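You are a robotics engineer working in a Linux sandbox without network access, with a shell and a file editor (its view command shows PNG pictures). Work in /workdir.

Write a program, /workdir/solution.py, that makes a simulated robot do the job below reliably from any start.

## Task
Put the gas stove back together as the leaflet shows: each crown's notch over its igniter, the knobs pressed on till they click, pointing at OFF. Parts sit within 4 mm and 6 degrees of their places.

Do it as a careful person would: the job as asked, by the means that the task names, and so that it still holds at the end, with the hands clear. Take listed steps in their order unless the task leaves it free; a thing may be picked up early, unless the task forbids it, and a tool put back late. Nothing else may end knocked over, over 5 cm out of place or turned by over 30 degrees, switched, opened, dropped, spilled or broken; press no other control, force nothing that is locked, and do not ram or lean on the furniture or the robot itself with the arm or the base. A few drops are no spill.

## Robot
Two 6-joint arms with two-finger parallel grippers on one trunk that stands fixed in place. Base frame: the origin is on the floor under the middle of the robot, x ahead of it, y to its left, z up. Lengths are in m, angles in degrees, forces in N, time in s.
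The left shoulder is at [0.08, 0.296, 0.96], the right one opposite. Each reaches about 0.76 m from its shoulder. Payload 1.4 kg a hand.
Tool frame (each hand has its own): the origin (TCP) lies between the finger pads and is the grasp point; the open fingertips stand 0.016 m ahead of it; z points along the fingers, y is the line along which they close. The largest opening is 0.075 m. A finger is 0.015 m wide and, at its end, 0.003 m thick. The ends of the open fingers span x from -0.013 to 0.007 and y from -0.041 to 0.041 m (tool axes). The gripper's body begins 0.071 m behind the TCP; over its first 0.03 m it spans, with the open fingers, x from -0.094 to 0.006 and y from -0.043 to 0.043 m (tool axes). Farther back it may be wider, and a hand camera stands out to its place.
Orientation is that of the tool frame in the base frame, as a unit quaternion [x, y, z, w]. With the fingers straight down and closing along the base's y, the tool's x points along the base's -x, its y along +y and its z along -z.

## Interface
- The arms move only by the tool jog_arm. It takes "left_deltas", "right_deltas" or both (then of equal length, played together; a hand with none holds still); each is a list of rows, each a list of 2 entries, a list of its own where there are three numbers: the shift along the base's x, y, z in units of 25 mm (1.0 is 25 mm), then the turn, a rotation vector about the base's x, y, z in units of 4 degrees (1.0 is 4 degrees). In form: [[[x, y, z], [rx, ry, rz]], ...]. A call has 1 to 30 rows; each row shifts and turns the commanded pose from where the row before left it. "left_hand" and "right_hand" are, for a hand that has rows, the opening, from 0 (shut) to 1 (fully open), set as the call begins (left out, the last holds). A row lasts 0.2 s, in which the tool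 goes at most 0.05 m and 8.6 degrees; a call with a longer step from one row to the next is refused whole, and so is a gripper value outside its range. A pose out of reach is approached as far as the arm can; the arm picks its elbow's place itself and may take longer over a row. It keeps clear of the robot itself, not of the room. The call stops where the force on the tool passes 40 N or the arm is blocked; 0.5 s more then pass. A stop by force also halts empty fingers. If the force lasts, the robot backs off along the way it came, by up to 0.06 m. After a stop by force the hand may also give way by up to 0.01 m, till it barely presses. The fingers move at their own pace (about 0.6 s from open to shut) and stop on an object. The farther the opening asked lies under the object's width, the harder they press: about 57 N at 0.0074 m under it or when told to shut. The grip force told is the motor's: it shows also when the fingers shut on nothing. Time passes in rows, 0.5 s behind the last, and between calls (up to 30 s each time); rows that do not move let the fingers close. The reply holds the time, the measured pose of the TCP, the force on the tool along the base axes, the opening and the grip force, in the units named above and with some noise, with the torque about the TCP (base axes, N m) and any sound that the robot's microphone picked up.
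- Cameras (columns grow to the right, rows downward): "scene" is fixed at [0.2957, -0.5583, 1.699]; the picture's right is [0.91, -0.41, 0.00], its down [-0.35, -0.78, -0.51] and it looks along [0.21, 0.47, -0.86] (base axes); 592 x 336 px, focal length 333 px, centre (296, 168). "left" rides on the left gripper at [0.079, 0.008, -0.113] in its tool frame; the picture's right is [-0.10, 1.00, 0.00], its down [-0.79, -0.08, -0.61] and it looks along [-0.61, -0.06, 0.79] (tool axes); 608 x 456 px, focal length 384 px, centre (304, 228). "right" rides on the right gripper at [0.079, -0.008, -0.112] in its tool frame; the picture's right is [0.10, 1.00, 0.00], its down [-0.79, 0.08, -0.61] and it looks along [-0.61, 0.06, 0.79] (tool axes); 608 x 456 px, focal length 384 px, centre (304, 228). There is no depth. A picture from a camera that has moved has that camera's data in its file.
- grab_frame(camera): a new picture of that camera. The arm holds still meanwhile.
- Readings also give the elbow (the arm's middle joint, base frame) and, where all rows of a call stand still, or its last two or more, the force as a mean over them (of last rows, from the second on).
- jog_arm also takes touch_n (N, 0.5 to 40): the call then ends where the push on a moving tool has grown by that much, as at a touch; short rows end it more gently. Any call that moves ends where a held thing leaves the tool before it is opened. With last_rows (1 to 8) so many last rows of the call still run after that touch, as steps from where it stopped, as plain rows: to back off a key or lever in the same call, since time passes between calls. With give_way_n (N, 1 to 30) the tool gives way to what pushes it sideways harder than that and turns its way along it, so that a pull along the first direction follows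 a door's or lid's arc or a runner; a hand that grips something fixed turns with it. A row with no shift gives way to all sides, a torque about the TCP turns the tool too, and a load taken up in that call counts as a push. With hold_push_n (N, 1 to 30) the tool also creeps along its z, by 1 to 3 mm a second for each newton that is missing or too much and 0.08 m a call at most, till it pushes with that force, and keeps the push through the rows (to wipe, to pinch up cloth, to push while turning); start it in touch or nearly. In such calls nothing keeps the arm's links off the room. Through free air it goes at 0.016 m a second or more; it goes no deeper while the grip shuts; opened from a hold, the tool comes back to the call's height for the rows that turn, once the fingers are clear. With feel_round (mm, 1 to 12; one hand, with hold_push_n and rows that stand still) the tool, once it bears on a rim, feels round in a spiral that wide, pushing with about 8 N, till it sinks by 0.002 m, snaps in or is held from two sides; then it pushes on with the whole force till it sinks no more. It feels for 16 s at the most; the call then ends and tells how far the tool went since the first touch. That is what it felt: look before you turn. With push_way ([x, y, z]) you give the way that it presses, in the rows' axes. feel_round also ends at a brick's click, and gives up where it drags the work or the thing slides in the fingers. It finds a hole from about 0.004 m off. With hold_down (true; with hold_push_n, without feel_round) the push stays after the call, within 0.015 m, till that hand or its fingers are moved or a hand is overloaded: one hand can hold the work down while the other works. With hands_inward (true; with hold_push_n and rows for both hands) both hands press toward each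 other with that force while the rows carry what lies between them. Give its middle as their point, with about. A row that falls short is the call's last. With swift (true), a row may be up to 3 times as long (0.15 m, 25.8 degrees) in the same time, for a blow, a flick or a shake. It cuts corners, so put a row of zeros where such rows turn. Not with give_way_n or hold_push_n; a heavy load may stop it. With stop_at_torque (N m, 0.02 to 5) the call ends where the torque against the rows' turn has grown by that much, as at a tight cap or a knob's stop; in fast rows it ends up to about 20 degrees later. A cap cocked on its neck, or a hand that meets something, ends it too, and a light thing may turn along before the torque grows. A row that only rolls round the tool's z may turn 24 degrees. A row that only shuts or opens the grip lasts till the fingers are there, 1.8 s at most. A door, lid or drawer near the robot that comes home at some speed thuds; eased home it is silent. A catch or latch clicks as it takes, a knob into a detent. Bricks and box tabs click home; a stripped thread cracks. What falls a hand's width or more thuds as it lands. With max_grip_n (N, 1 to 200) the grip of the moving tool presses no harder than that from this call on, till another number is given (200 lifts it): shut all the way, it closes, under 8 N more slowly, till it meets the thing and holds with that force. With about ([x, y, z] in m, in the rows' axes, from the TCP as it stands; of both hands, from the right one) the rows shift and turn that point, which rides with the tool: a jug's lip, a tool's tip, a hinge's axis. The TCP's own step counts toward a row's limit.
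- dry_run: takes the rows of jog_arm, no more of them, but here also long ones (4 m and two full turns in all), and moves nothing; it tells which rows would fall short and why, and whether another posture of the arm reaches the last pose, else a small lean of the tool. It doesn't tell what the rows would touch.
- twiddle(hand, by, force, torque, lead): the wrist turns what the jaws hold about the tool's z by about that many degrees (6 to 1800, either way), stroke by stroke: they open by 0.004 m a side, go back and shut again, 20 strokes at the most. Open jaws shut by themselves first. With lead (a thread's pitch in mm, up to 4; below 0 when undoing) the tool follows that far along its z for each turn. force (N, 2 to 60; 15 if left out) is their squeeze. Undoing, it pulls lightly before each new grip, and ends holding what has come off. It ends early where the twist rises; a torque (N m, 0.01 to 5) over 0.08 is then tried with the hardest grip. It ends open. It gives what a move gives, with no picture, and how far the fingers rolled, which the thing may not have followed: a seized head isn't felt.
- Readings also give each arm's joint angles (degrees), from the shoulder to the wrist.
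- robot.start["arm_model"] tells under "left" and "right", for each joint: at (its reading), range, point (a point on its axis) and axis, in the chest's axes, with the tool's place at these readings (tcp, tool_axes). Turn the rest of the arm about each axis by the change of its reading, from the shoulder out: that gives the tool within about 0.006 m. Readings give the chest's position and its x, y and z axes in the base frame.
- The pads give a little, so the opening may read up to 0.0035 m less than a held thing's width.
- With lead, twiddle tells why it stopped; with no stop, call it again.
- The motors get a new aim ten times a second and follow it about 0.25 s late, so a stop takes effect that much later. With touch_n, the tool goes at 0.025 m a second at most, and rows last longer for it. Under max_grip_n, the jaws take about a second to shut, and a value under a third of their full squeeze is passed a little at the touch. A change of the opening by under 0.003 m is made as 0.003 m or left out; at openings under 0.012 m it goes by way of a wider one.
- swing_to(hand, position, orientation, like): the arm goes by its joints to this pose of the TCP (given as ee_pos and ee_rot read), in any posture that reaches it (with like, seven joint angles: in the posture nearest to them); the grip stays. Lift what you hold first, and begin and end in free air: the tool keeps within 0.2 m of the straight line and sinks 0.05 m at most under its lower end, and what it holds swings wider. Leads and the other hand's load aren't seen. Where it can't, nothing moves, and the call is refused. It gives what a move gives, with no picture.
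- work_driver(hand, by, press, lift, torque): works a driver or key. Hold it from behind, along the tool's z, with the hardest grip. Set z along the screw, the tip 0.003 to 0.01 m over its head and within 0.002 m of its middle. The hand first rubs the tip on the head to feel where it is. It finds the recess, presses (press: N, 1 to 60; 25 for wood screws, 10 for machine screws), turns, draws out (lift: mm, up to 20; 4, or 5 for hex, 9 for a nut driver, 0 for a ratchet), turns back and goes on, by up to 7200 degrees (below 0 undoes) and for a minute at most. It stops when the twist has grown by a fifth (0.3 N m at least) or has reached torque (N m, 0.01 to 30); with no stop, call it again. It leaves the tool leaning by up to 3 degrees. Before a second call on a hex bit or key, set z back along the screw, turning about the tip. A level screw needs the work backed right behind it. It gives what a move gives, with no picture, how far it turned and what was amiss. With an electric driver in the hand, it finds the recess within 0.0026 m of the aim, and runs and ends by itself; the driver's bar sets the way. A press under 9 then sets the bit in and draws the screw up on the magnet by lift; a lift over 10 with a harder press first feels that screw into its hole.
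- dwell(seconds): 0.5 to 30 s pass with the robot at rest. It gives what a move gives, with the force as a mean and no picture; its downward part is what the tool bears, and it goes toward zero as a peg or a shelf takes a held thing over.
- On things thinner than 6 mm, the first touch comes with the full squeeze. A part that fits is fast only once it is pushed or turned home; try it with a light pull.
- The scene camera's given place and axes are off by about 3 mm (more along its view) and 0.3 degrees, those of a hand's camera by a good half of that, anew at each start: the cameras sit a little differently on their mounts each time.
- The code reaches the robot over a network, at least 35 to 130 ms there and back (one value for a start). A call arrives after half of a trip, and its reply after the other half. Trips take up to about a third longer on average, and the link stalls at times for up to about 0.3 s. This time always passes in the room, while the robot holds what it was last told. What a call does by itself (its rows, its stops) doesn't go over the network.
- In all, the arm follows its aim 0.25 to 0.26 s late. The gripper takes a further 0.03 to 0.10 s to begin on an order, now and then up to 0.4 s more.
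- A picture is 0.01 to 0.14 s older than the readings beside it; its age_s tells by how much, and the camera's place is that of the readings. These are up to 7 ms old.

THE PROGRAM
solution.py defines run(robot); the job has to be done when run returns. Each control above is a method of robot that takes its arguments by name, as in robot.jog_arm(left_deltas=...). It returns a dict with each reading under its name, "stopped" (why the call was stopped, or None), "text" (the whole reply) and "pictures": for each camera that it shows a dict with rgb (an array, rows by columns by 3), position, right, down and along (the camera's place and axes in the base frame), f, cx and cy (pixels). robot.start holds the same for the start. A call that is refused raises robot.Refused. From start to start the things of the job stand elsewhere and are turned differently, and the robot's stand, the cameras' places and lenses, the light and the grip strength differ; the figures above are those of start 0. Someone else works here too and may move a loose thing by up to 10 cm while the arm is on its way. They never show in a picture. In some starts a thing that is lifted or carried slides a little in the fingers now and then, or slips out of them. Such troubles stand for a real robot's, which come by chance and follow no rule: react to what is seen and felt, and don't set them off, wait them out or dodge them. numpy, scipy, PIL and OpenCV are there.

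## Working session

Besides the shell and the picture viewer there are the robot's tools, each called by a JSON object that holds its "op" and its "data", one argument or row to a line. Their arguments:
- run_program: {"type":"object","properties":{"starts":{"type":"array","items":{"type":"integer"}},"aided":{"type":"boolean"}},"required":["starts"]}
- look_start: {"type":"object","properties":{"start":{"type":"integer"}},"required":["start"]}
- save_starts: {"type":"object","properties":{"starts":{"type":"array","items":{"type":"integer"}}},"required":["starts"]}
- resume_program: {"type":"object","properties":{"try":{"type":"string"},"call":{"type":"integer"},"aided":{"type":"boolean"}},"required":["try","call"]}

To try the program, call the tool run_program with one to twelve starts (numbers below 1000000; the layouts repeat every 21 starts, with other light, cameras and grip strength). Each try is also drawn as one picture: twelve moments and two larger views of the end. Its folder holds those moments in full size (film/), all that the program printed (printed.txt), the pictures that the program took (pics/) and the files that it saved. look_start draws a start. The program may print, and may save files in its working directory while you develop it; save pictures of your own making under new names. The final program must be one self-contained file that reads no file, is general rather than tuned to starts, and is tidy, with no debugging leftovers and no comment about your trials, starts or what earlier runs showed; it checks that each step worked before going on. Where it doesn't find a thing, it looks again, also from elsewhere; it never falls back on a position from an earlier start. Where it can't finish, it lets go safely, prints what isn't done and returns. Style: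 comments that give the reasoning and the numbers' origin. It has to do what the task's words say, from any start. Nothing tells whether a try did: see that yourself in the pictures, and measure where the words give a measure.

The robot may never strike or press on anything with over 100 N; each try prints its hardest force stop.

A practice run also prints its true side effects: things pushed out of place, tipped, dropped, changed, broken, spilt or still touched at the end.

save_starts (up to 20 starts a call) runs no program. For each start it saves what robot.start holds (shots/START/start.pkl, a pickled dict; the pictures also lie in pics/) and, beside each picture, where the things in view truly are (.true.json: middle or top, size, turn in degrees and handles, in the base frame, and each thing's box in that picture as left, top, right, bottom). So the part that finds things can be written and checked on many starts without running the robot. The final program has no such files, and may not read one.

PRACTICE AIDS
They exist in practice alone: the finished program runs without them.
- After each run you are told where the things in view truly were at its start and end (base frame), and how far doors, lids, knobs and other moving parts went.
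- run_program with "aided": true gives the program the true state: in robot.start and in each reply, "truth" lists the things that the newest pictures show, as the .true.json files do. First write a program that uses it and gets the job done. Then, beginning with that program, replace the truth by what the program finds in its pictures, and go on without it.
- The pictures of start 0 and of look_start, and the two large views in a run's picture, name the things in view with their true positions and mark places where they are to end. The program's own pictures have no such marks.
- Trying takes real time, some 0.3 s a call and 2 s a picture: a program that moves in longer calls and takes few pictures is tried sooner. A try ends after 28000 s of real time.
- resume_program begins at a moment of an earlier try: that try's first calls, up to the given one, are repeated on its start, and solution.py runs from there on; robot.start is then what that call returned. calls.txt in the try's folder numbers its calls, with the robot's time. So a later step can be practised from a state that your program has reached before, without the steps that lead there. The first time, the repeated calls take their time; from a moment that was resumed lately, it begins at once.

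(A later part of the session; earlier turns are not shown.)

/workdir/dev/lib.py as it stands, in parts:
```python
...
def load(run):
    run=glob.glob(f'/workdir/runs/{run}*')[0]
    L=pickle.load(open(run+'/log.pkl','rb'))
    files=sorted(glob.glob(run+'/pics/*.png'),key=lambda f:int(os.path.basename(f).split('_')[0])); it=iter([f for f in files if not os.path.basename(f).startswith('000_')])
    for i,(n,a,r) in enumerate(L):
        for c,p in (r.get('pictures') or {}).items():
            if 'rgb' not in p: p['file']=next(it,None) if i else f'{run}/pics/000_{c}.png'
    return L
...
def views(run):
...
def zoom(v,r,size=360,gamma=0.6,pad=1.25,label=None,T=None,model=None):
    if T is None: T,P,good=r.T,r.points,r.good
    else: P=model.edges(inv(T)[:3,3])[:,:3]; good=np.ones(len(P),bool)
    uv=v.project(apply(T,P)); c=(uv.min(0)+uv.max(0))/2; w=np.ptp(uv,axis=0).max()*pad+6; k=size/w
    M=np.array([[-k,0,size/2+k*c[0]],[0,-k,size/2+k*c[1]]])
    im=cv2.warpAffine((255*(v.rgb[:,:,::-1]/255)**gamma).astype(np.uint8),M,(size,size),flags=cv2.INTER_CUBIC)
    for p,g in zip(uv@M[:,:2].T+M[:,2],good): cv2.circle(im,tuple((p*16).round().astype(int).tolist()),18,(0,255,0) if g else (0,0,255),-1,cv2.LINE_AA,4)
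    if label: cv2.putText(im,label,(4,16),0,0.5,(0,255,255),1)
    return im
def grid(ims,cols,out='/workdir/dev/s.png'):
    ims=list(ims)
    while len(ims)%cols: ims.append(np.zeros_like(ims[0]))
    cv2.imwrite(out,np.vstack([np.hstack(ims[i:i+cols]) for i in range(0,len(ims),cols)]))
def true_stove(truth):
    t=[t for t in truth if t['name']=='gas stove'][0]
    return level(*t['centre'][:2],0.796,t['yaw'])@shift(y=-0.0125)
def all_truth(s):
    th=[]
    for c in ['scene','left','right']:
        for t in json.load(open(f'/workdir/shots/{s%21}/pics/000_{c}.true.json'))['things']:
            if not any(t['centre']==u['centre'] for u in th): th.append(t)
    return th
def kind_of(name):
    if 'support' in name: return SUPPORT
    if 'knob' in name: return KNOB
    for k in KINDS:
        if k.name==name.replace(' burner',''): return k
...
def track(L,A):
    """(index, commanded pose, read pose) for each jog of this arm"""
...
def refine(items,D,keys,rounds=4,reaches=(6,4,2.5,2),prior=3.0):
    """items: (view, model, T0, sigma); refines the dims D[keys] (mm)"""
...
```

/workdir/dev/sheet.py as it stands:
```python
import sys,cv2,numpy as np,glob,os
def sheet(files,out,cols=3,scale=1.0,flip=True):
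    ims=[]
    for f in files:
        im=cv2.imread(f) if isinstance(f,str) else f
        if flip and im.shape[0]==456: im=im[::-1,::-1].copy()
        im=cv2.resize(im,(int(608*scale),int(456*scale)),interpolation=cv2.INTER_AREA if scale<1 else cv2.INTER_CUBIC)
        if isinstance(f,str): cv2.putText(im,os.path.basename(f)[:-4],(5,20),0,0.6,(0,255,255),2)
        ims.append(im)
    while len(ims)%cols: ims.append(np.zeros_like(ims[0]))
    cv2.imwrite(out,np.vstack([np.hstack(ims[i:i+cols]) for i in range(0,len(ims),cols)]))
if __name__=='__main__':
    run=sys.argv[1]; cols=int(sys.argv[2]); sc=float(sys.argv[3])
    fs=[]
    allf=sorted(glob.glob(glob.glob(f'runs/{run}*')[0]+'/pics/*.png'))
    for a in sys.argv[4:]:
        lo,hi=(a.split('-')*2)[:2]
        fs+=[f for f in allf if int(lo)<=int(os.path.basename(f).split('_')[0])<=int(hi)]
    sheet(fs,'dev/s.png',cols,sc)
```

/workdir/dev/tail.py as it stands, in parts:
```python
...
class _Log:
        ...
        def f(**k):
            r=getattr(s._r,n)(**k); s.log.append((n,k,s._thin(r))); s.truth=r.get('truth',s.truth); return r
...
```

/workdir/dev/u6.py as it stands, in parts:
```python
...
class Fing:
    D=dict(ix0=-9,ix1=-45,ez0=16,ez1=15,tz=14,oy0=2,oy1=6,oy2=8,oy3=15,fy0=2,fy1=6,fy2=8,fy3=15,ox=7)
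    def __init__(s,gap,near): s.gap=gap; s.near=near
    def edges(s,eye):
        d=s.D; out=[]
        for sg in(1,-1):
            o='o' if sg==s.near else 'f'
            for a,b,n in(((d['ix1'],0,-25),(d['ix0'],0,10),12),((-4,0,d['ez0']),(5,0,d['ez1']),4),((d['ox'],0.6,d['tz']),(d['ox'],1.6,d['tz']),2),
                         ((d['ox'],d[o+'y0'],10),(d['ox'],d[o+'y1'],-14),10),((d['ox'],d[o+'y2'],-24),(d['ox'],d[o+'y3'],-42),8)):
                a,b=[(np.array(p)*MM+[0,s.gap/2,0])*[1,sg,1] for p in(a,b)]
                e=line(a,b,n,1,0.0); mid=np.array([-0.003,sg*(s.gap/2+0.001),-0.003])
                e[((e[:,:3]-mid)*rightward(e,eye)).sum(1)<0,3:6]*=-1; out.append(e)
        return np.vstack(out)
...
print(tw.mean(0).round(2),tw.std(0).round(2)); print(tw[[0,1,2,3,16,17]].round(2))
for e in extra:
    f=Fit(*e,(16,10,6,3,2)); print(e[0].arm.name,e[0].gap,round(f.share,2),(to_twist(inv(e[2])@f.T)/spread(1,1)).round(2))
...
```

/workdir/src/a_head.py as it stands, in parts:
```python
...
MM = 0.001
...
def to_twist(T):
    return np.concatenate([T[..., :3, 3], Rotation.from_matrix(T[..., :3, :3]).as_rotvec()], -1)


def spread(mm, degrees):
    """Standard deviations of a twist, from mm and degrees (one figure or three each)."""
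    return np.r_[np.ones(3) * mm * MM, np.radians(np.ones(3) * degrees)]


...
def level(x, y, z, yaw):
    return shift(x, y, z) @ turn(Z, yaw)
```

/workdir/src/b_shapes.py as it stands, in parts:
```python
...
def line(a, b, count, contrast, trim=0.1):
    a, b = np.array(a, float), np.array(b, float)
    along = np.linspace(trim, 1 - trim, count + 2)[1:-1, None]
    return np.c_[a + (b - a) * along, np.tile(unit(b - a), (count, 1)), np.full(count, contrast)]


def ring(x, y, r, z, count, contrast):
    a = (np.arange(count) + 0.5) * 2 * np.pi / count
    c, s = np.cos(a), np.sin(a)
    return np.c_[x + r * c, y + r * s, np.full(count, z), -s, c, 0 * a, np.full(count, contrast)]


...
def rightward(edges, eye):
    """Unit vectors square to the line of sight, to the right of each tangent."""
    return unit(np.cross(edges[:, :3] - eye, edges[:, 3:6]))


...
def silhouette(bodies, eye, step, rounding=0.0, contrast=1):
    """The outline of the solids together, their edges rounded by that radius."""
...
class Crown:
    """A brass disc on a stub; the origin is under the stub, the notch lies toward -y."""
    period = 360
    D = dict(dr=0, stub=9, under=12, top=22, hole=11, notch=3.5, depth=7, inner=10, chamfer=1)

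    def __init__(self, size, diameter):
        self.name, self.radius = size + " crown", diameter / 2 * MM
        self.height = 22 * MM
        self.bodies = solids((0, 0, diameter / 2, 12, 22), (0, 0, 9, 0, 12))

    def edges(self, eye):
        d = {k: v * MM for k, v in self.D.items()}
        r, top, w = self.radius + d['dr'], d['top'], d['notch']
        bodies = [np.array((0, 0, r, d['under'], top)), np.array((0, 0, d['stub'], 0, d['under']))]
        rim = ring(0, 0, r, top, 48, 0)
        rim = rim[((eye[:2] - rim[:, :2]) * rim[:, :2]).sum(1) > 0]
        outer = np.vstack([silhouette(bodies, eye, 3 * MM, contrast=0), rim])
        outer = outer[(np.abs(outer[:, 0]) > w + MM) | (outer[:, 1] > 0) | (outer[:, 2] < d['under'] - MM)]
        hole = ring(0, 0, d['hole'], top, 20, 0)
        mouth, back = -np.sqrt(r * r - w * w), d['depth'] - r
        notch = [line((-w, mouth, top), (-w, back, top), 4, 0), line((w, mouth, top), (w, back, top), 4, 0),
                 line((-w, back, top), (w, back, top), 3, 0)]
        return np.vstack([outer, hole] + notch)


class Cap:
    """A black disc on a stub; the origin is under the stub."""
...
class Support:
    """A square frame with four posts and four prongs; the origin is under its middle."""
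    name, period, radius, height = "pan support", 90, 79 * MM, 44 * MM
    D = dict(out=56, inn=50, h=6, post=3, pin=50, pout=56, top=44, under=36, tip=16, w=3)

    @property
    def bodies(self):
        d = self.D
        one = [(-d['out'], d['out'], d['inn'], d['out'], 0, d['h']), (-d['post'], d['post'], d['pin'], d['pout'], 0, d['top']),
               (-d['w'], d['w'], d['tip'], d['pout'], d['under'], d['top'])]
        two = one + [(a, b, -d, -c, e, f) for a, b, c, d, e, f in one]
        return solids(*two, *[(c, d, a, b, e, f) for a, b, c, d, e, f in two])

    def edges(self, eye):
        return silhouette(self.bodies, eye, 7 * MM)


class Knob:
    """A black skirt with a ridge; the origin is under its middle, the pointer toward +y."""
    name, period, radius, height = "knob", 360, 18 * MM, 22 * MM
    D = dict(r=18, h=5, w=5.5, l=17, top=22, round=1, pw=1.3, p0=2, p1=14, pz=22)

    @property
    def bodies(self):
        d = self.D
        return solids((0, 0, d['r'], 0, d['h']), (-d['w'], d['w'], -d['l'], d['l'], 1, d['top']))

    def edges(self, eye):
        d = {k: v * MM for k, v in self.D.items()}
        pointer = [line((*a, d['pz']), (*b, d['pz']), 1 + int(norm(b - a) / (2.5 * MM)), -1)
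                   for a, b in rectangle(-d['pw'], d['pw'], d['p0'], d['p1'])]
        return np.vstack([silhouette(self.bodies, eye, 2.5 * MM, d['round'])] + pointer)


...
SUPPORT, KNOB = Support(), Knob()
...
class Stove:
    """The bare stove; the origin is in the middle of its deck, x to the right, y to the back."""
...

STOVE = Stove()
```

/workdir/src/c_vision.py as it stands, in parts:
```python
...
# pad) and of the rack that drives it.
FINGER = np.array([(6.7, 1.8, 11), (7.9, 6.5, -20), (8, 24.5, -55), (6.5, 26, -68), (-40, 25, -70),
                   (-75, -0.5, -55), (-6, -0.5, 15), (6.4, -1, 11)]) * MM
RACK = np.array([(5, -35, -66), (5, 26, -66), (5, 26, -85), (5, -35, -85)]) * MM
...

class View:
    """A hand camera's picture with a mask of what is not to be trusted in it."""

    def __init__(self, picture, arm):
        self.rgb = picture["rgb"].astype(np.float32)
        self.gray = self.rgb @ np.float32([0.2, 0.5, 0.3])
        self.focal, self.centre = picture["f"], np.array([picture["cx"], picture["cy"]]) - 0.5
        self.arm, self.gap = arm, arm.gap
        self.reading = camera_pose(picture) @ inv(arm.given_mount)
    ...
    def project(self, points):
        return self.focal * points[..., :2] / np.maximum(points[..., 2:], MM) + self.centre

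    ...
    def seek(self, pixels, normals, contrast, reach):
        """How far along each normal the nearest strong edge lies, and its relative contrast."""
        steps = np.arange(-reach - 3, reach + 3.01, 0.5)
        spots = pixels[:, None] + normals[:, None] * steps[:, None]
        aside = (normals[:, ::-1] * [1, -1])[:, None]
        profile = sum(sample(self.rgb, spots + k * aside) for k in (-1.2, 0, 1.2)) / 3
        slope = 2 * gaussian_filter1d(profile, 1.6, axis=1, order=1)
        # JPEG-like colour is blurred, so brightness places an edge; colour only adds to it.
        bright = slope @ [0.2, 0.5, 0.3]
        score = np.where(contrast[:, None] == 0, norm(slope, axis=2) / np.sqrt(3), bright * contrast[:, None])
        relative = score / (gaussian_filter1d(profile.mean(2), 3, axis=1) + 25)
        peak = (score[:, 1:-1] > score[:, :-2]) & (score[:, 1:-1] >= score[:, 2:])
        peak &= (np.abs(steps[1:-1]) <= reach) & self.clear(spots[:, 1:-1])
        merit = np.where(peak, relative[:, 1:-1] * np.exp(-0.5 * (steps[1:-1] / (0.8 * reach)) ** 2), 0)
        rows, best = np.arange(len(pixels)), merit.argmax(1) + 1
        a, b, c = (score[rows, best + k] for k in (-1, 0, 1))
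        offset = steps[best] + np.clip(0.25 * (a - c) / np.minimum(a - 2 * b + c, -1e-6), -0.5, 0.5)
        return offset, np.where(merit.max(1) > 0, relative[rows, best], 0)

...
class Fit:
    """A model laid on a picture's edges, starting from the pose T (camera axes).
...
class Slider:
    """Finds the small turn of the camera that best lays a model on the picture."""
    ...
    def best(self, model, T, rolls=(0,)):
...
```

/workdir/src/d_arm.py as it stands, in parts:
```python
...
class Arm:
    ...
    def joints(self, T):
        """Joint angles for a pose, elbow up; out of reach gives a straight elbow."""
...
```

```bash
cd /workdir; cat >> dev/u6.py <<'E'
full=[f for f in F if f.seen==72]
print(len(full),np.mean([f.good for f in full[0::2]],0).round(1))
for it in items: pass
E
sed -i 's/oy2=8,oy3=15/oy2=11,oy3=20/; s/fy2=8,fy3=15/fy2=11,fy3=19/; s/ix1=-45/ix1=-35/; s/ez0=16,ez1=15/ez0=14.3,ez1=14.3/; s/oy0=2,oy1=6/oy0=3,oy1=7.3/; s/fy0=2,fy1=6/fy0=3,fy1=7.3/' dev/u6.py; sed -i 's/^for e in extra:/for e in []:/' dev/u6.py; python3 dev/u6.py | tail -12
cat > dev/u7.py <<'E'
exec(open('/workdir/dev/lib.py').read())
I=[]
for s in (0,1,8):
    L,arms,V=views(f'008_start{s}'); N=pickle.load(open(f'runs/008_start{s}/notes.pkl','rb')); VV={v.i:v for v in V}
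    _,S,E=N[0]
    for A,e in zip(arms.values(),E): A.errors=e
    W=S@inv(true_stove(all_truth(s)))
    for n in N:
        if n[0]=='part':
            _,i,name,p,yaw=n; v=VV[i]; k=kind_of(name); T=inv(v.camera)@W@level(*p,0.739,yaw)
            sc,T1=Slider(v,24).best(k,T); I.append((v,k,T1,spread(5,(0.4,0.4,3)),T,s))
if __name__=='__main__':
  for cls,keys in((Crown,['dr','under','hole','notch','depth']),(Cap,['dr','under','round']),(Knob,['r','h','w','l','round','pw','p0','p1']),(Support,['inn','h','post','pin','under','tip','w'])):
    J=[x for x in I if isinstance(x[1],cls)]; print(cls.__name__,len(J))
    F=refine([x[:4] for x in J],cls.D,keys,rounds=5,reaches=(8,5,3,2))
    print(' off',np.median([to_twist(inv(x[4])@f.T)[2]*1000 for x,f in zip(J,F)]).round(1))
    grid([zoom(x[0],f,300,label='%d %d %.2f'%(x[5],x[0].i,f.share)) for x,f in list(zip(J,F))[::2][:12]],6,f'dev/s{cls.__name__}.png')
  cv2.imwrite('dev/s.png',np.vstack([cv2.imread(f'dev/s{c}.png') for c in('Crown','Cap','Knob')]))
E
python3 dev/u7.py
```

```text
[0.0, 0.03, 0.052, 0.0, 0.03, 0.052, 0.0, 0.0299, 0.052, 0.0, 0.0299, 0.052, 0.0, 0.03, 0.052, 0.0, 0.03, 0.052]
{'ix0': -9.84, 'ix1': -33.71, 'ez0': 14.24, 'ez1': 14.41, 'tz': 13.43, 'oy0': 3.04, 'oy1': 7.35, 'oy2': 11.72, 'oy3': 19.26, 'fy0': 3.11, 'fy1': 7.41, 'fy2': 11.78, 'fy3': 19.36} sd [0.35 0.35 0.34 0.34 0.52 0.21 0.21 0.3  0.3  0.26 0.26 0.35 0.36] share [0.61 0.74 0.91 0.98]
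[ 0.05  0.34 -0.    0.   -0.    0.01] [1.41 1.23 1.7  0.09 0.05 0.06]
[[-2.39  2.26 -0.68  0.16  0.05 -0.13]
 [-1.67 -0.86 -1.48 -0.04  0.09  0.05]
 [ 0.79  1.63 -2.03 -0.02 -0.01  0.03]
 [-0.73  1.52  0.06 -0.08 -0.05  0.03]
 [-0.78  1.15 -0.24  0.06  0.03 -0.04]
 [ 0.92 -0.18 -0.04 -0.07 -0.11  0.08]]
42 [0.5 0.6 0.6 0.3 0.4 0.4 0.6 0.6 0.5 0.3 0.5 0.5 0.6 0.7 0.8 0.7 0.5 0.6 0.7 0.7 0.7 0.7 0.7 0.7 0.7 0.9 0.8 0.8 0.7 0.7 0.9 0.9 1.  0.9 1.  1.  0.9 1.  1.  1.  1.  1.  1.  1.  1.  1.  1.  0.9 1.
 1.  1.  1.  0.9 0.9 1.  1.  0.9 0.9 0.9 0.9 0.8 0.8 1.  1.  1.  1.  1.  1.  1.  1.  1.  1. ]
Crown 27
{'dr': 0.54, 'under': 12.35, 'hole': 11.29, 'notch': 4.06, 'depth': 7.39} sd [0.13 0.18 0.09 0.05 0.09] share [0.   0.16 0.79 0.91]
 off -0.7Traceback (most recent call last):
  File "/workdir/dev/u7.py", line 17, in <module>
    grid([zoom(x[0],f,300,label='%d %d %.2f'%(x[5],x[0].i,f.share)) for x,f in list(zip(J,F))[::2][:12]],6,f'dev/s{cls.__name__}.png')
          ~~~~^^^^^^^^^^^^^^^^^^^^^^^^^^^^^^^^^^^^^^^^^^^^^^^^^^^^^
  File "<string>", line 37, in zoom
AttributeError: 'Fit' object has no attribute 'points'
```

View /workdir/dev/s.png

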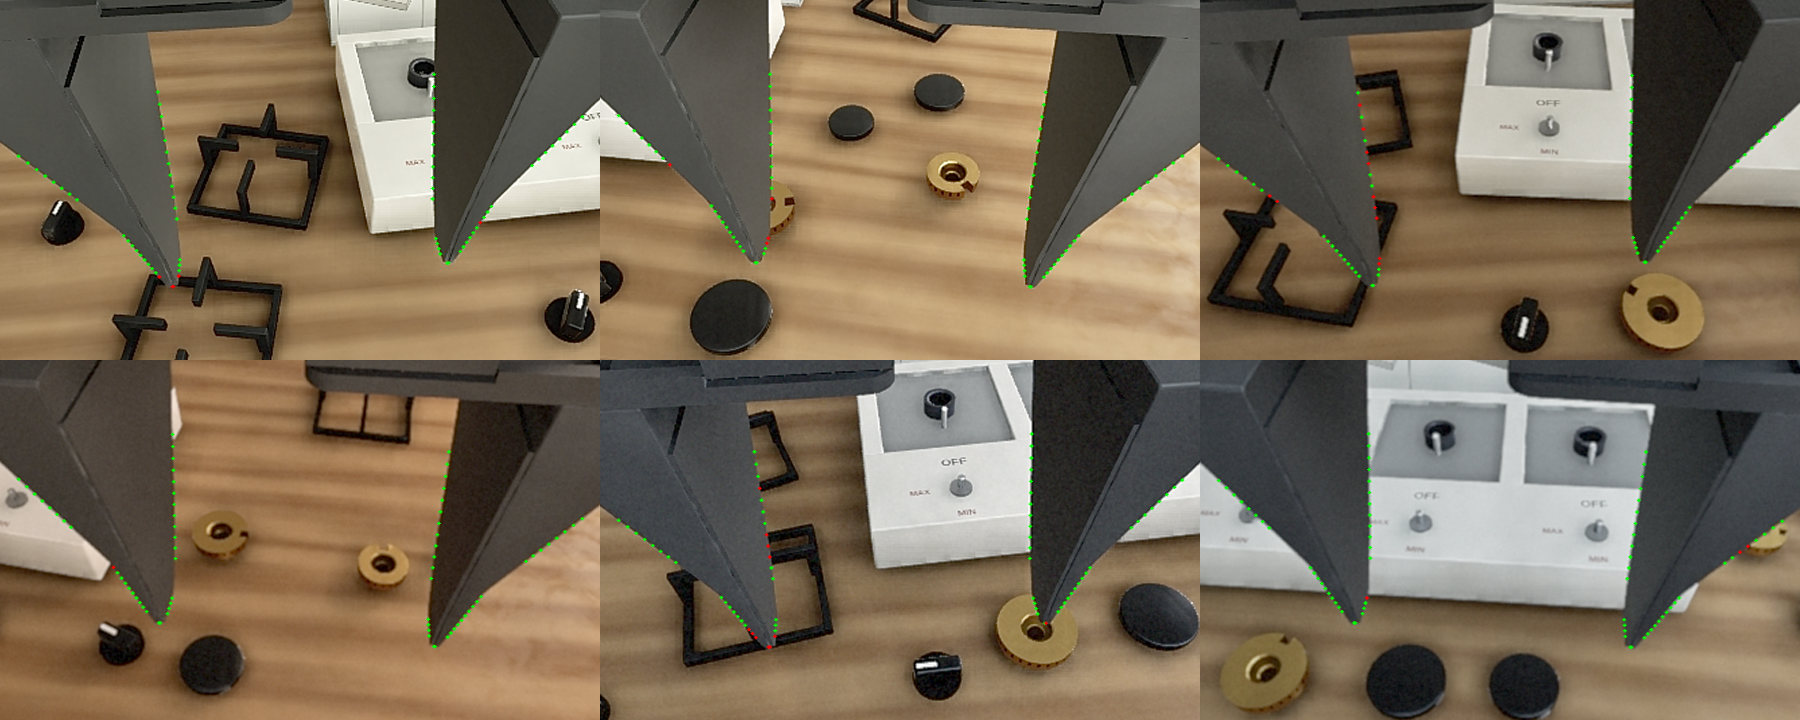

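```bash
cd /workdir; python3 - <<'E'
s=open('src/b_shapes.py').read()
s=s.replace('''STOVE = Stove()
''','''STOVE = Stove()


class Fingers:
    """The fingertips' outline as the hand's own camera sees it (tool axes)."""
    # Ends of the straight stretches, y counted from the pad: pad's back, pad's end, outside twice.
    STRETCHES = np.array([[(-33.7, 0, -25), (-9.8, 0, 10)], [(-4, 0, 14.3), (5, 0, 14.4)],
                          [(7, 3.1, 10), (7, 7.4, -14)], [(7, 11.75, -24), (7, 19.3, -42)]]) * MM

    def __init__(self, gap):
        self.gap = gap

    def edges(self, eye):
        out = []
        for side in (1, -1):
            place = lambda points: (points + np.array([0, self.gap / 2, 0])) * [1, side, 1]
            edges = np.vstack([line(*place(ends), int(norm(ends[1] - ends[0]) / (2.5 * MM)), 1, 0) for ends in self.STRETCHES])
            inside = place(np.array([-3, 1, -3]) * MM)
            edges[((edges[:, :3] - inside) * rightward(edges, eye)).sum(1) < 0, 3:6] *= -1
            out.append(edges)
        return np.vstack(out)
''')
open('src/b_shapes.py','w').write(s)
s=open('src/c_vision.py').read()
s=s.replace('''FINGER = np.array([(6.7, 1.8, 11), (7.9, 6.5, -20), (8, 24.5, -55), (6.5, 26, -68), (-40, 25, -70),
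                   (-75, -0.5, -55), (-6, -0.5, 15), (6.4, -1, 11)]) * MM''','''FINGER = np.array([(7, 2.6, 14.4), (7, 7.8, -16), (7, 26.5, -59), (7, 27, -68), (-40, 25, -70),
                   (-60, 0, -63), (-6.8, 0, 14.4), (7, 0, 14.4)]) * MM''')
open('src/c_vision.py','w').write(s)
s=open('dev/lib.py').read()
s=s.replace("    if T is None: T,P,good=r.T,r.points,r.good\n","    if T is None and not r.seen: return np.zeros((size,size,3),np.uint8)\n    if T is None: T,P,good=r.T,r.points,r.good\n")
open('dev/lib.py','w').write(s)
E
sed -i 's/Slider(v,24)/Slider(v,36)/; s/\[::2\]\[:12\]\],6/[::2][:12]],6/; s/zoom(x\[0\],f,300/zoom(x[0],f,260/' dev/u7.py; python3 dev/u7.py
```

```text
Crown 27
{'dr': 0.55, 'under': 12.35, 'hole': 11.22, 'notch': 4.06, 'depth': 7.39} sd [0.13 0.18 0.09 0.05 0.09] share [0.   0.15 0.79 0.9 ]
 off -0.5
Cap 25
{'dr': -0.59, 'under': 7.3, 'round': 2.11} sd [0.21 1.78 1.19] share [0.   0.   0.89 1.  ]
 off -0.6
Knob 27
{'r': 17.75, 'h': 6.89, 'w': 5.37, 'l': 17.08, 'round': 0.49, 'pw': 1.62, 'p0': 0.8, 'p1': 14.77} sd [0.1  0.34 0.11 0.12 0.26 0.04 0.12 0.14] share [0.   0.09 0.78 0.89]
 off -0.7
Support 16
{'inn': 50.61, 'h': 8.64, 'post': 2.71, 'pin': 50.16, 'under': 33.73, 'tip': 18.4, 'w': 2.68} sd [0.08 0.13 0.07 0.31 0.2  0.11 0.05] share [0.78 0.81 0.88 0.95]
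 off -4.0
```

View /workdir/dev/s.png

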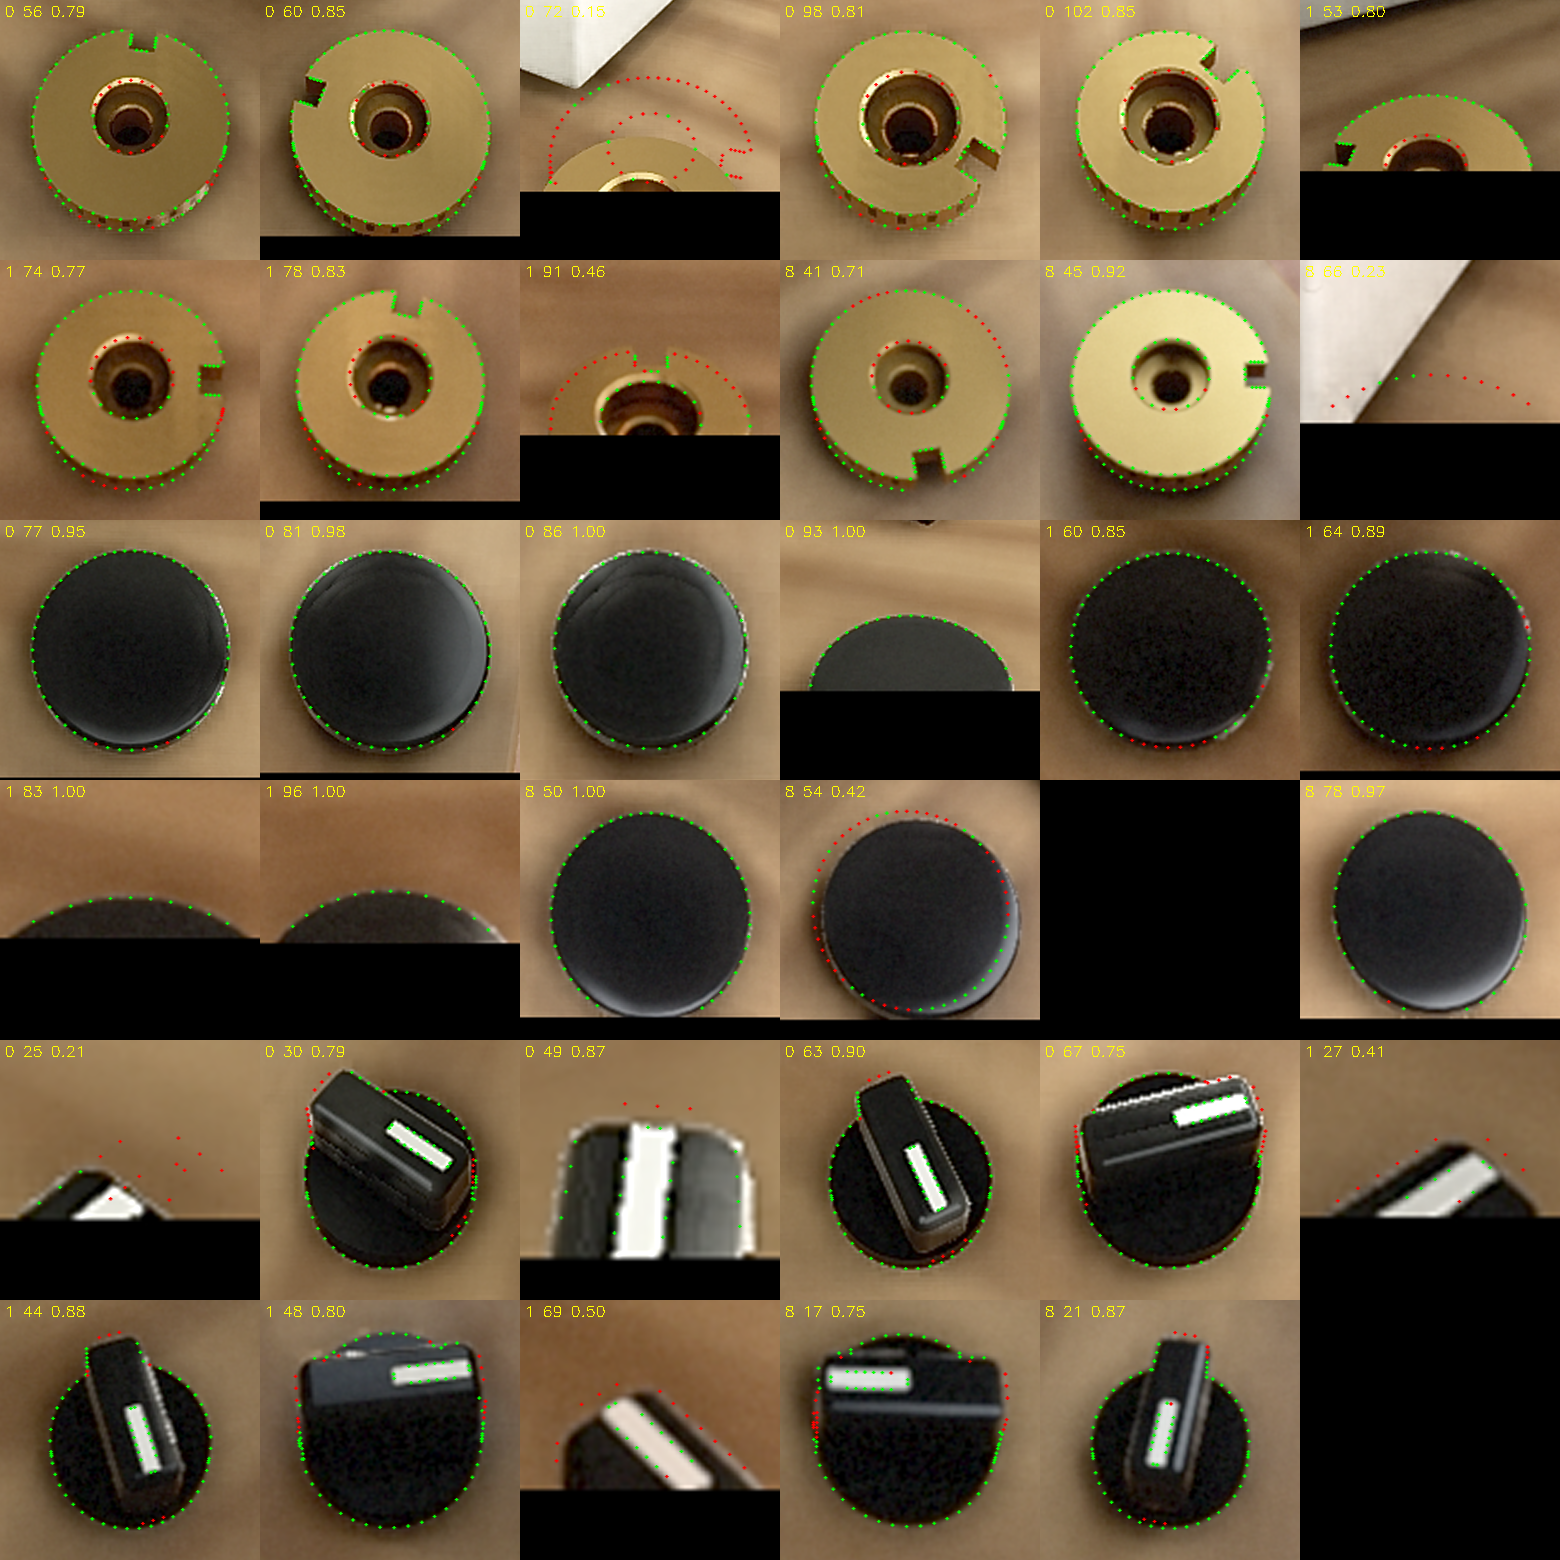

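```bash
cd /workdir; python3 - <<'E'
s=open('src/b_shapes.py').read()
s=s.replace("D = dict(dr=0, stub=9, under=12, top=22, hole=11, notch=3.5, depth=7, inner=10, chamfer=1)","D = dict(dr=0, stub=9, under=12.3, top=22, hole=10.3, notch=4, depth=7, chamfer=1.2)")
s=s.replace("""        hole = ring(0, 0, d['hole'], top, 20, 0)
""","""        # The dark of the bore ends at the chamfer's foot, or at its top where that hides the foot.
        c = d['chamfer']
        foot, brim = ring(0, 0, d['hole'], top - c, 20, 1), ring(0, 0, d['hole'] + c, top, 20, 1)
        sight = eye - foot[:, :3]
        covered = norm(foot[:, :2] + sight[:, :2] * c / sight[:, 2:], axis=1) > d['hole'] + c
        hole = np.where(covered[:, None], brim, foot)
""")
s=s.replace("D = dict(r=18, h=5, w=5.5, l=17, top=22, round=1, pw=1.3, p0=2, p1=14, pz=22)","D = dict(r=18, h=6, w=5.4, l=16, top=22, round=1, pw=1.6, p0=1, p1=14.7, pz=22.2)")
s=s.replace("silhouette(self.bodies, eye, 2.5 * MM, d['round'])","silhouette(self.bodies, eye, 2.5 * MM, d['round'])")
s=s.replace("D = dict(out=56, inn=50, h=6, post=3, pin=50, pout=56, top=44, under=36, tip=16, w=3)","D = dict(out=56, inn=50.5, h=8, post=2.7, pin=50, pout=56, top=44, under=34, tip=18, w=2.7)")
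open('src/b_shapes.py','w').write(s)
s=open('dev/u7.py').read()
s=s.replace("sc,T1=Slider(v,36).best(k,T); I","sc,T1=Slider(v,36).best(k,T)\n            if v.project(T1[:3,3])[1]>35: I")
s=s.replace("['dr','under','hole','notch','depth']","['under','hole','notch','depth','chamfer']").replace("['dr','under','round']","['under','round']").replace("['r','h','w','l','round','pw','p0','p1']","['h','w','l','round','pw','p0','p1','top']").replace("['inn','h','post','pin','under','tip','w']","['inn','h','post','pin','under','tip','w','top','pout']")
s=s.replace("  cv2.imwrite('dev/s.png',np.vstack([cv2.imread(f'dev/s{c}.png') for c in('Crown','Cap','Knob')]))","  grid([zoom(x[0],f,560,label='%d %d %.2f'%(x[5],x[0].i,f.share),gamma=0.45,pad=1.08) for x,f in list(zip(J,F))[:3]],3)")
s=s.replace("print(' off',np.median([to_twist(inv(x[4])@f.T)[2]*1000 for x,f in zip(J,F)]).round(1))","print(' off',np.array([to_twist(inv(x[4])@f.T)[2]*1000 for x,f in zip(J,F)]).round(1))")
open('dev/u7.py','w').write(s)
E
python3 dev/u7.py
```

```text
Crown 16
{'under': 12.56, 'hole': 10.64, 'notch': 3.97, 'depth': 7.23, 'chamfer': 1.01} sd [0.18 0.05 0.05 0.09 0.17] share [0.77 0.79 0.87 0.92]
 off [3.  2.8 1.3 1.7 3.3 3.3 3.6 4.1 4.2 4.  6.  5.8 2.9 3.8 2.7 4.8]
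Cap 14Traceback (most recent call last):
  File "/workdir/dev/u7.py", line 16, in <module>
    F=refine([x[:4] for x in J],cls.D,keys,rounds=5,reaches=(8,5,3,2))
  File "<string>", line 88, in refine
  File "<string>", line 83, in res
  File "all.py", line 212, in edges
  File "all.py", line 161, in silhouette
  File "all.py", line 142, in contour
  File "all.py", line 90, in line
    c = c.reshape(-1, n).repeat(nrep, 0)
ValueError: negative dimensions are not allowed
```

View /workdir/dev/s.png

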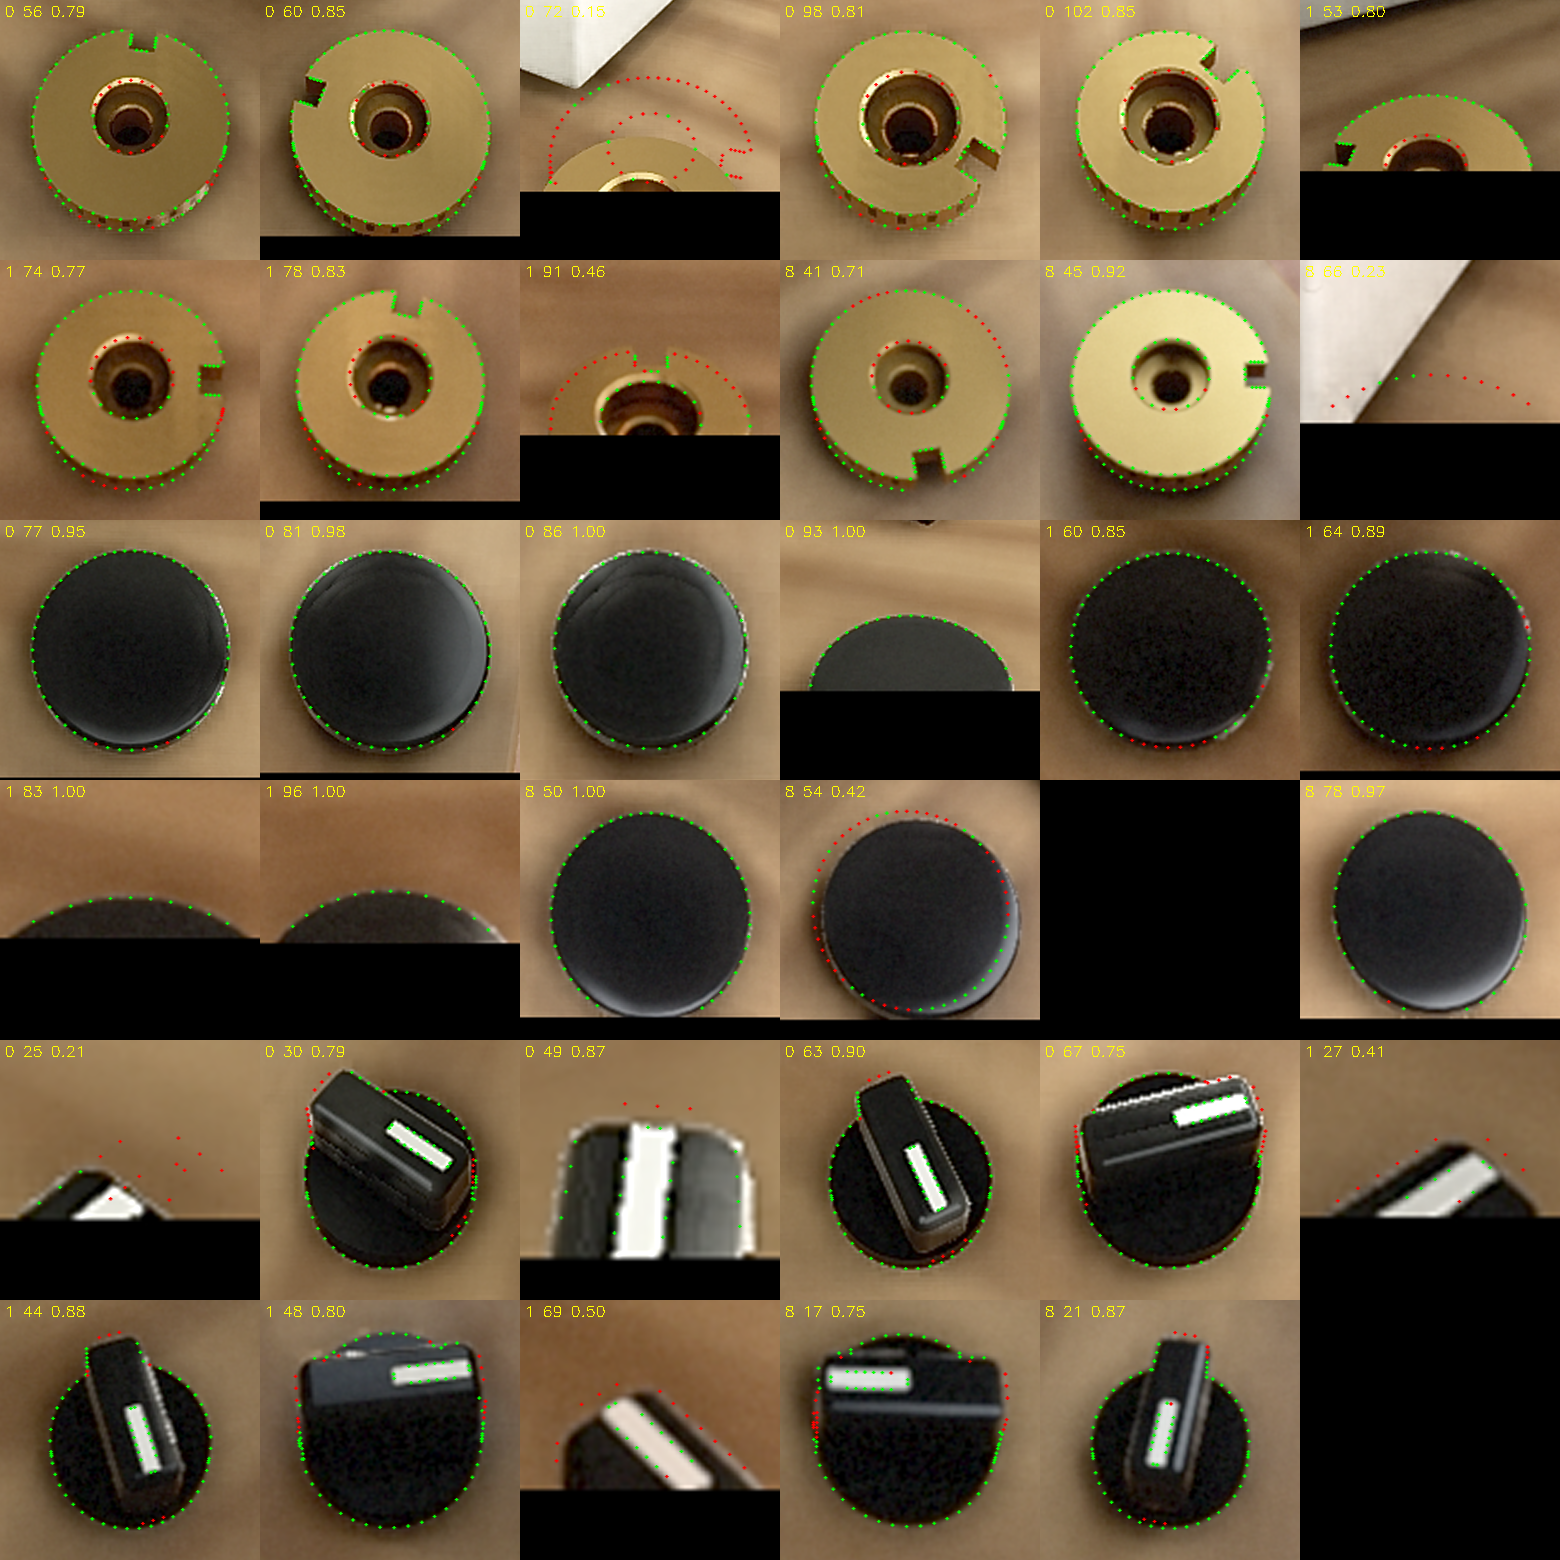

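```bash
cd /workdir; python3 - <<'E'
s=open('src/c_vision.py').read()
s=s.replace("""        slope = 2 * gaussian_filter1d(profile, 1.6, axis=1, order=1)
""","""        profile = profile + 8
        level_ = profile.mean((1, 2), keepdims=True)
        slope = 2 * gaussian_filter1d((profile / level_) ** GAMMA[0] * level_ / GAMMA[0], 1.6, axis=1, order=1)
""").replace("class View:","GAMMA = [1.0]\n\n\nclass View:")
open('src/c_vision.py','w').write(s)
E
cat > dev/u8.py <<'E'
__name__='x'
exec(open('/workdir/dev/u7.py').read())
Cap.D['round']=1.5; Crown.D.update(under=12.5,hole=10.5,chamfer=1)
for g in(1,1.6,2.2):
    GAMMA[0]=g; print('gamma',g)
    for cls in(Crown,Cap,Knob,Support):
        out=[]
        for s in(0,1,8):
            for h in('left','right'):
                J=[x for x in I if isinstance(x[1],cls) and x[5]==s and x[0].arm.name==h]
                z=[to_twist(inv(x[4])@f.T)[2]*1000 for x in J for f in [Fit(*x[:3],spread(20,(0.4,0.4,3)),(8,5,3,2))] if f.share>0.6]
                out.append('%5.1f'%np.median(z) if z else '     ')
        print('  %-8s'%cls.__name__,' '.join(out))
    for s in(0,1,8): refine([x[:4] for x in I if x[1] is SUPPORT and x[5]==s],Support.D,['inn','h','post','under','tip','w','top'],rounds=3)
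E
python3 dev/u8.py
```

```text
gamma 1
  Crown            3.0   3.9   5.1   3.4   3.9
  Cap             -6.8        -7.3        -6.1
  Knob       1.8  -0.1  -0.5  -2.9  -1.2  -1.7
  Support   -2.0        -3.9        -4.1      
{'inn': 50.26, 'h': 8.11, 'post': 2.78, 'under': 33.26, 'tip': 18.25, 'w': 2.83, 'top': 43.07} sd [0.14 0.37 0.13 0.42 0.17 0.1  0.36] share [0.82 0.82 0.83 0.85]
{'inn': 50.26, 'h': 8.33, 'post': 2.76, 'under': 33.66, 'tip': 18.31, 'w': 2.81, 'top': 43.21} sd [0.19 0.52 0.17 0.57 0.21 0.12 0.5 ] share [0.82 0.82 0.83 0.83]
{'inn': 50.52, 'h': 8.01, 'post': 2.72, 'under': 33.27, 'tip': 18.56, 'w': 2.7, 'top': 42.56} sd [0.2  0.55 0.16 0.57 0.22 0.12 0.51] share [0.82 0.83 0.85 0.88]
gamma 1.6
  Crown            2.9   3.7   5.0   3.1   3.7
  Cap             -6.2        -6.9        -5.5
  Knob       2.3   0.4   0.2  -2.0  -0.2  -1.1
  Support   -1.3        -3.1        -3.4      
{'inn': 50.18, 'h': 8.19, 'post': 2.81, 'under': 33.23, 'tip': 18.22, 'w': 2.85, 'top': 43.13} sd [0.14 0.36 0.13 0.41 0.17 0.1  0.36] share [0.83 0.83 0.84 0.85]
{'inn': 50.18, 'h': 8.51, 'post': 2.83, 'under': 33.68, 'tip': 18.2, 'w': 2.88, 'top': 43.31} sd [0.19 0.54 0.16 0.57 0.22 0.12 0.52] share [0.79 0.79 0.81 0.82]
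{'inn': 50.39, 'h': 8.26, 'post': 2.83, 'under': 33.19, 'tip': 18.4, 'w': 2.8, 'top': 42.71} sd [0.2  0.57 0.16 0.59 0.22 0.12 0.52] share [0.76 0.77 0.82 0.87]
gamma 2.2
  Crown            2.8   3.4   4.8   2.8   3.5
  Cap             -6.0        -6.5        -5.0
  Knob       2.7   0.8   1.1  -0.3   0.7  -0.4
  Support   -1.4        -2.9        -3.1      
{'inn': 50.14, 'h': 8.35, 'post': 2.86, 'under': 33.3, 'tip': 18.17, 'w': 2.89, 'top': 43.23} sd [0.14 0.36 0.13 0.41 0.17 0.1  0.36] share [0.82 0.82 0.83 0.84]
{'inn': 50.11, 'h': 8.74, 'post': 2.9, 'under': 33.76, 'tip': 18.11, 'w': 2.95, 'top': 43.46} sd [0.19 0.55 0.16 0.58 0.22 0.12 0.52] share [0.78 0.78 0.8  0.81]
{'inn': 50.29, 'h': 8.64, 'post': 2.9, 'under': 33.26, 'tip': 18.27, 'w': 2.88, 'top': 42.99} sd [0.2  0.56 0.16 0.59 0.23 0.12 0.53] share [0.74 0.76 0.81 0.87]
```

```bash
cd /workdir; python3 - <<'E'
s=open('src/c_vision.py').read()
s=s.replace("""        profile = profile + 8
        level_ = profile.mean((1, 2), keepdims=True)
        slope = 2 * gaussian_filter1d((profile / level_) ** GAMMA[0] * level_ / GAMMA[0], 1.6, axis=1, order=1)
""","""        slope = 2 * gaussian_filter1d(profile, 1.6, axis=1, order=1)
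""").replace("GAMMA = [1.0]\n\n\n","")
open('src/c_vision.py','w').write(s)
exec(open('/workdir/dev/lib.py').read())
for s in(0,1,8):
  L,arms,V=views(f'008_start{s}')
  for A in arms.values():
    prev=None
    for i,C,R in track(L,A):
        q=A.joints(R); r=L[i][2]
        if prev is not None:
            d=(C[:3,3]-prev[0][:3,3])-(R[:3,3]-prev[1][:3,3])
            if q[2]<52 or norm(d)>0.008 and i<112: print(s,A.name,i,q.round(0),'short',(d*1000).round(0),'ang',np.degrees(norm(to_twist(inv(C@inv(prev[0])@prev[1])@R)[3:])).round(1),len(L[i][1][A.name+'_deltas']),'OUT' if any('out of' in k for k in r) else '')
        prev=C,R
E
```

```text
0 left 20 [-21.  55.  38.  85.   1.  92.] short [-1. -1. -1.] ang 0.5 23 
0 left 26 [18. 57. 46. 73. 11. 77.] short [-0.  1. -2.] ang 0.2 26 
0 left 28 [ 19.  57.  49.  74.  -9. -67.] short [-1.  1.  3.] ang 0.3 30 
0 left 29 [  20.   57.   49.   75.  -14. -100.] short [ 2. -0.  1.] ang 0.7 13 
0 left 31 [  20.   58.   34.   86.  -14. -100.] short [-11.  -4.  -4.] ang 3.1 4 
0 left 32 [  5.  15. 113.  45.  -1.  -1.] short [11.  2.  3.] ang 2.6 28 
0 left 39 [-2. 61. 31. 81.  1.  0.] short [-1. -2. -5.] ang 0.3 19 
0 right 10 [ 15.  48.  51.  79.   0. -89.] short [-0.  1.  3.] ang 0.7 23 
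0 right 85 [-7. 61. 36. 79. 10. 81.] short [-1.  2.  3.] ang 0.2 26 
0 right 87 [ -5.  64.  29.  83. -10. -64.] short [-20.   1.  -3.] ang 4.8 30 
0 right 88 [ -5.  64.  30.  84. -15. -98.] short [ 5. -1.  6.] ang 2.6 13 
0 right 90 [ -5.  63.  31.  83. -15. -98.] short [ 0. -1. 49.] ang 0.3 4 OUT
0 right 91 [ -5.  63.  30.  83. -15. -98.] short [-5. -0. 43.] ang 1.5 4 OUT
0 right 92 [-18.  43.  81.  18. -21. -17.] short [22. -3.  3.] ang 4.8 23 
0 right 96 [-10.  50.  47.  50.  18.  31.] short [ 3.  2. -2.] ang 0.3 4 
0 right 111 [61.  9. 90. 45.  3.  1.] short [27.  5.  3.] ang 18.7 11 OUT
1 left 21 [-26.  60.  38.  66.  -2.  -1.] short [ 2.  2. -2.] ang 0.6 9 
1 right 6 [ 14.  52.  40.  84.  -6. -49.] short [ 1. -1. -2.] ang 0.3 12 
8 left 11 [-31.  52.  33.  75.   0.   0.] short [-1. -2. -2.] ang 0.2 22 
8 left 16 [10. 58. 48. 70. -0.  1.] short [ 1. -3. -2.] ang 0.2 14 
8 left 22 [ 7. 51. 46. 81.  9. 78.] short [0. 0. 1.] ang 0.1 4 
8 right 8 [11. 53. 52. 55. -2. -1.] short [ 0. -1. -3.] ang 1.2 9 
8 right 86 [-23.  53.  42.  43. -17. -19.] short [ 2. -1. -2.] ang 0.3 4 
8 right 89 [-27.  64.  32.  76.   9.  78.] short [-5.  5. -4.] ang 0.9 26 
```

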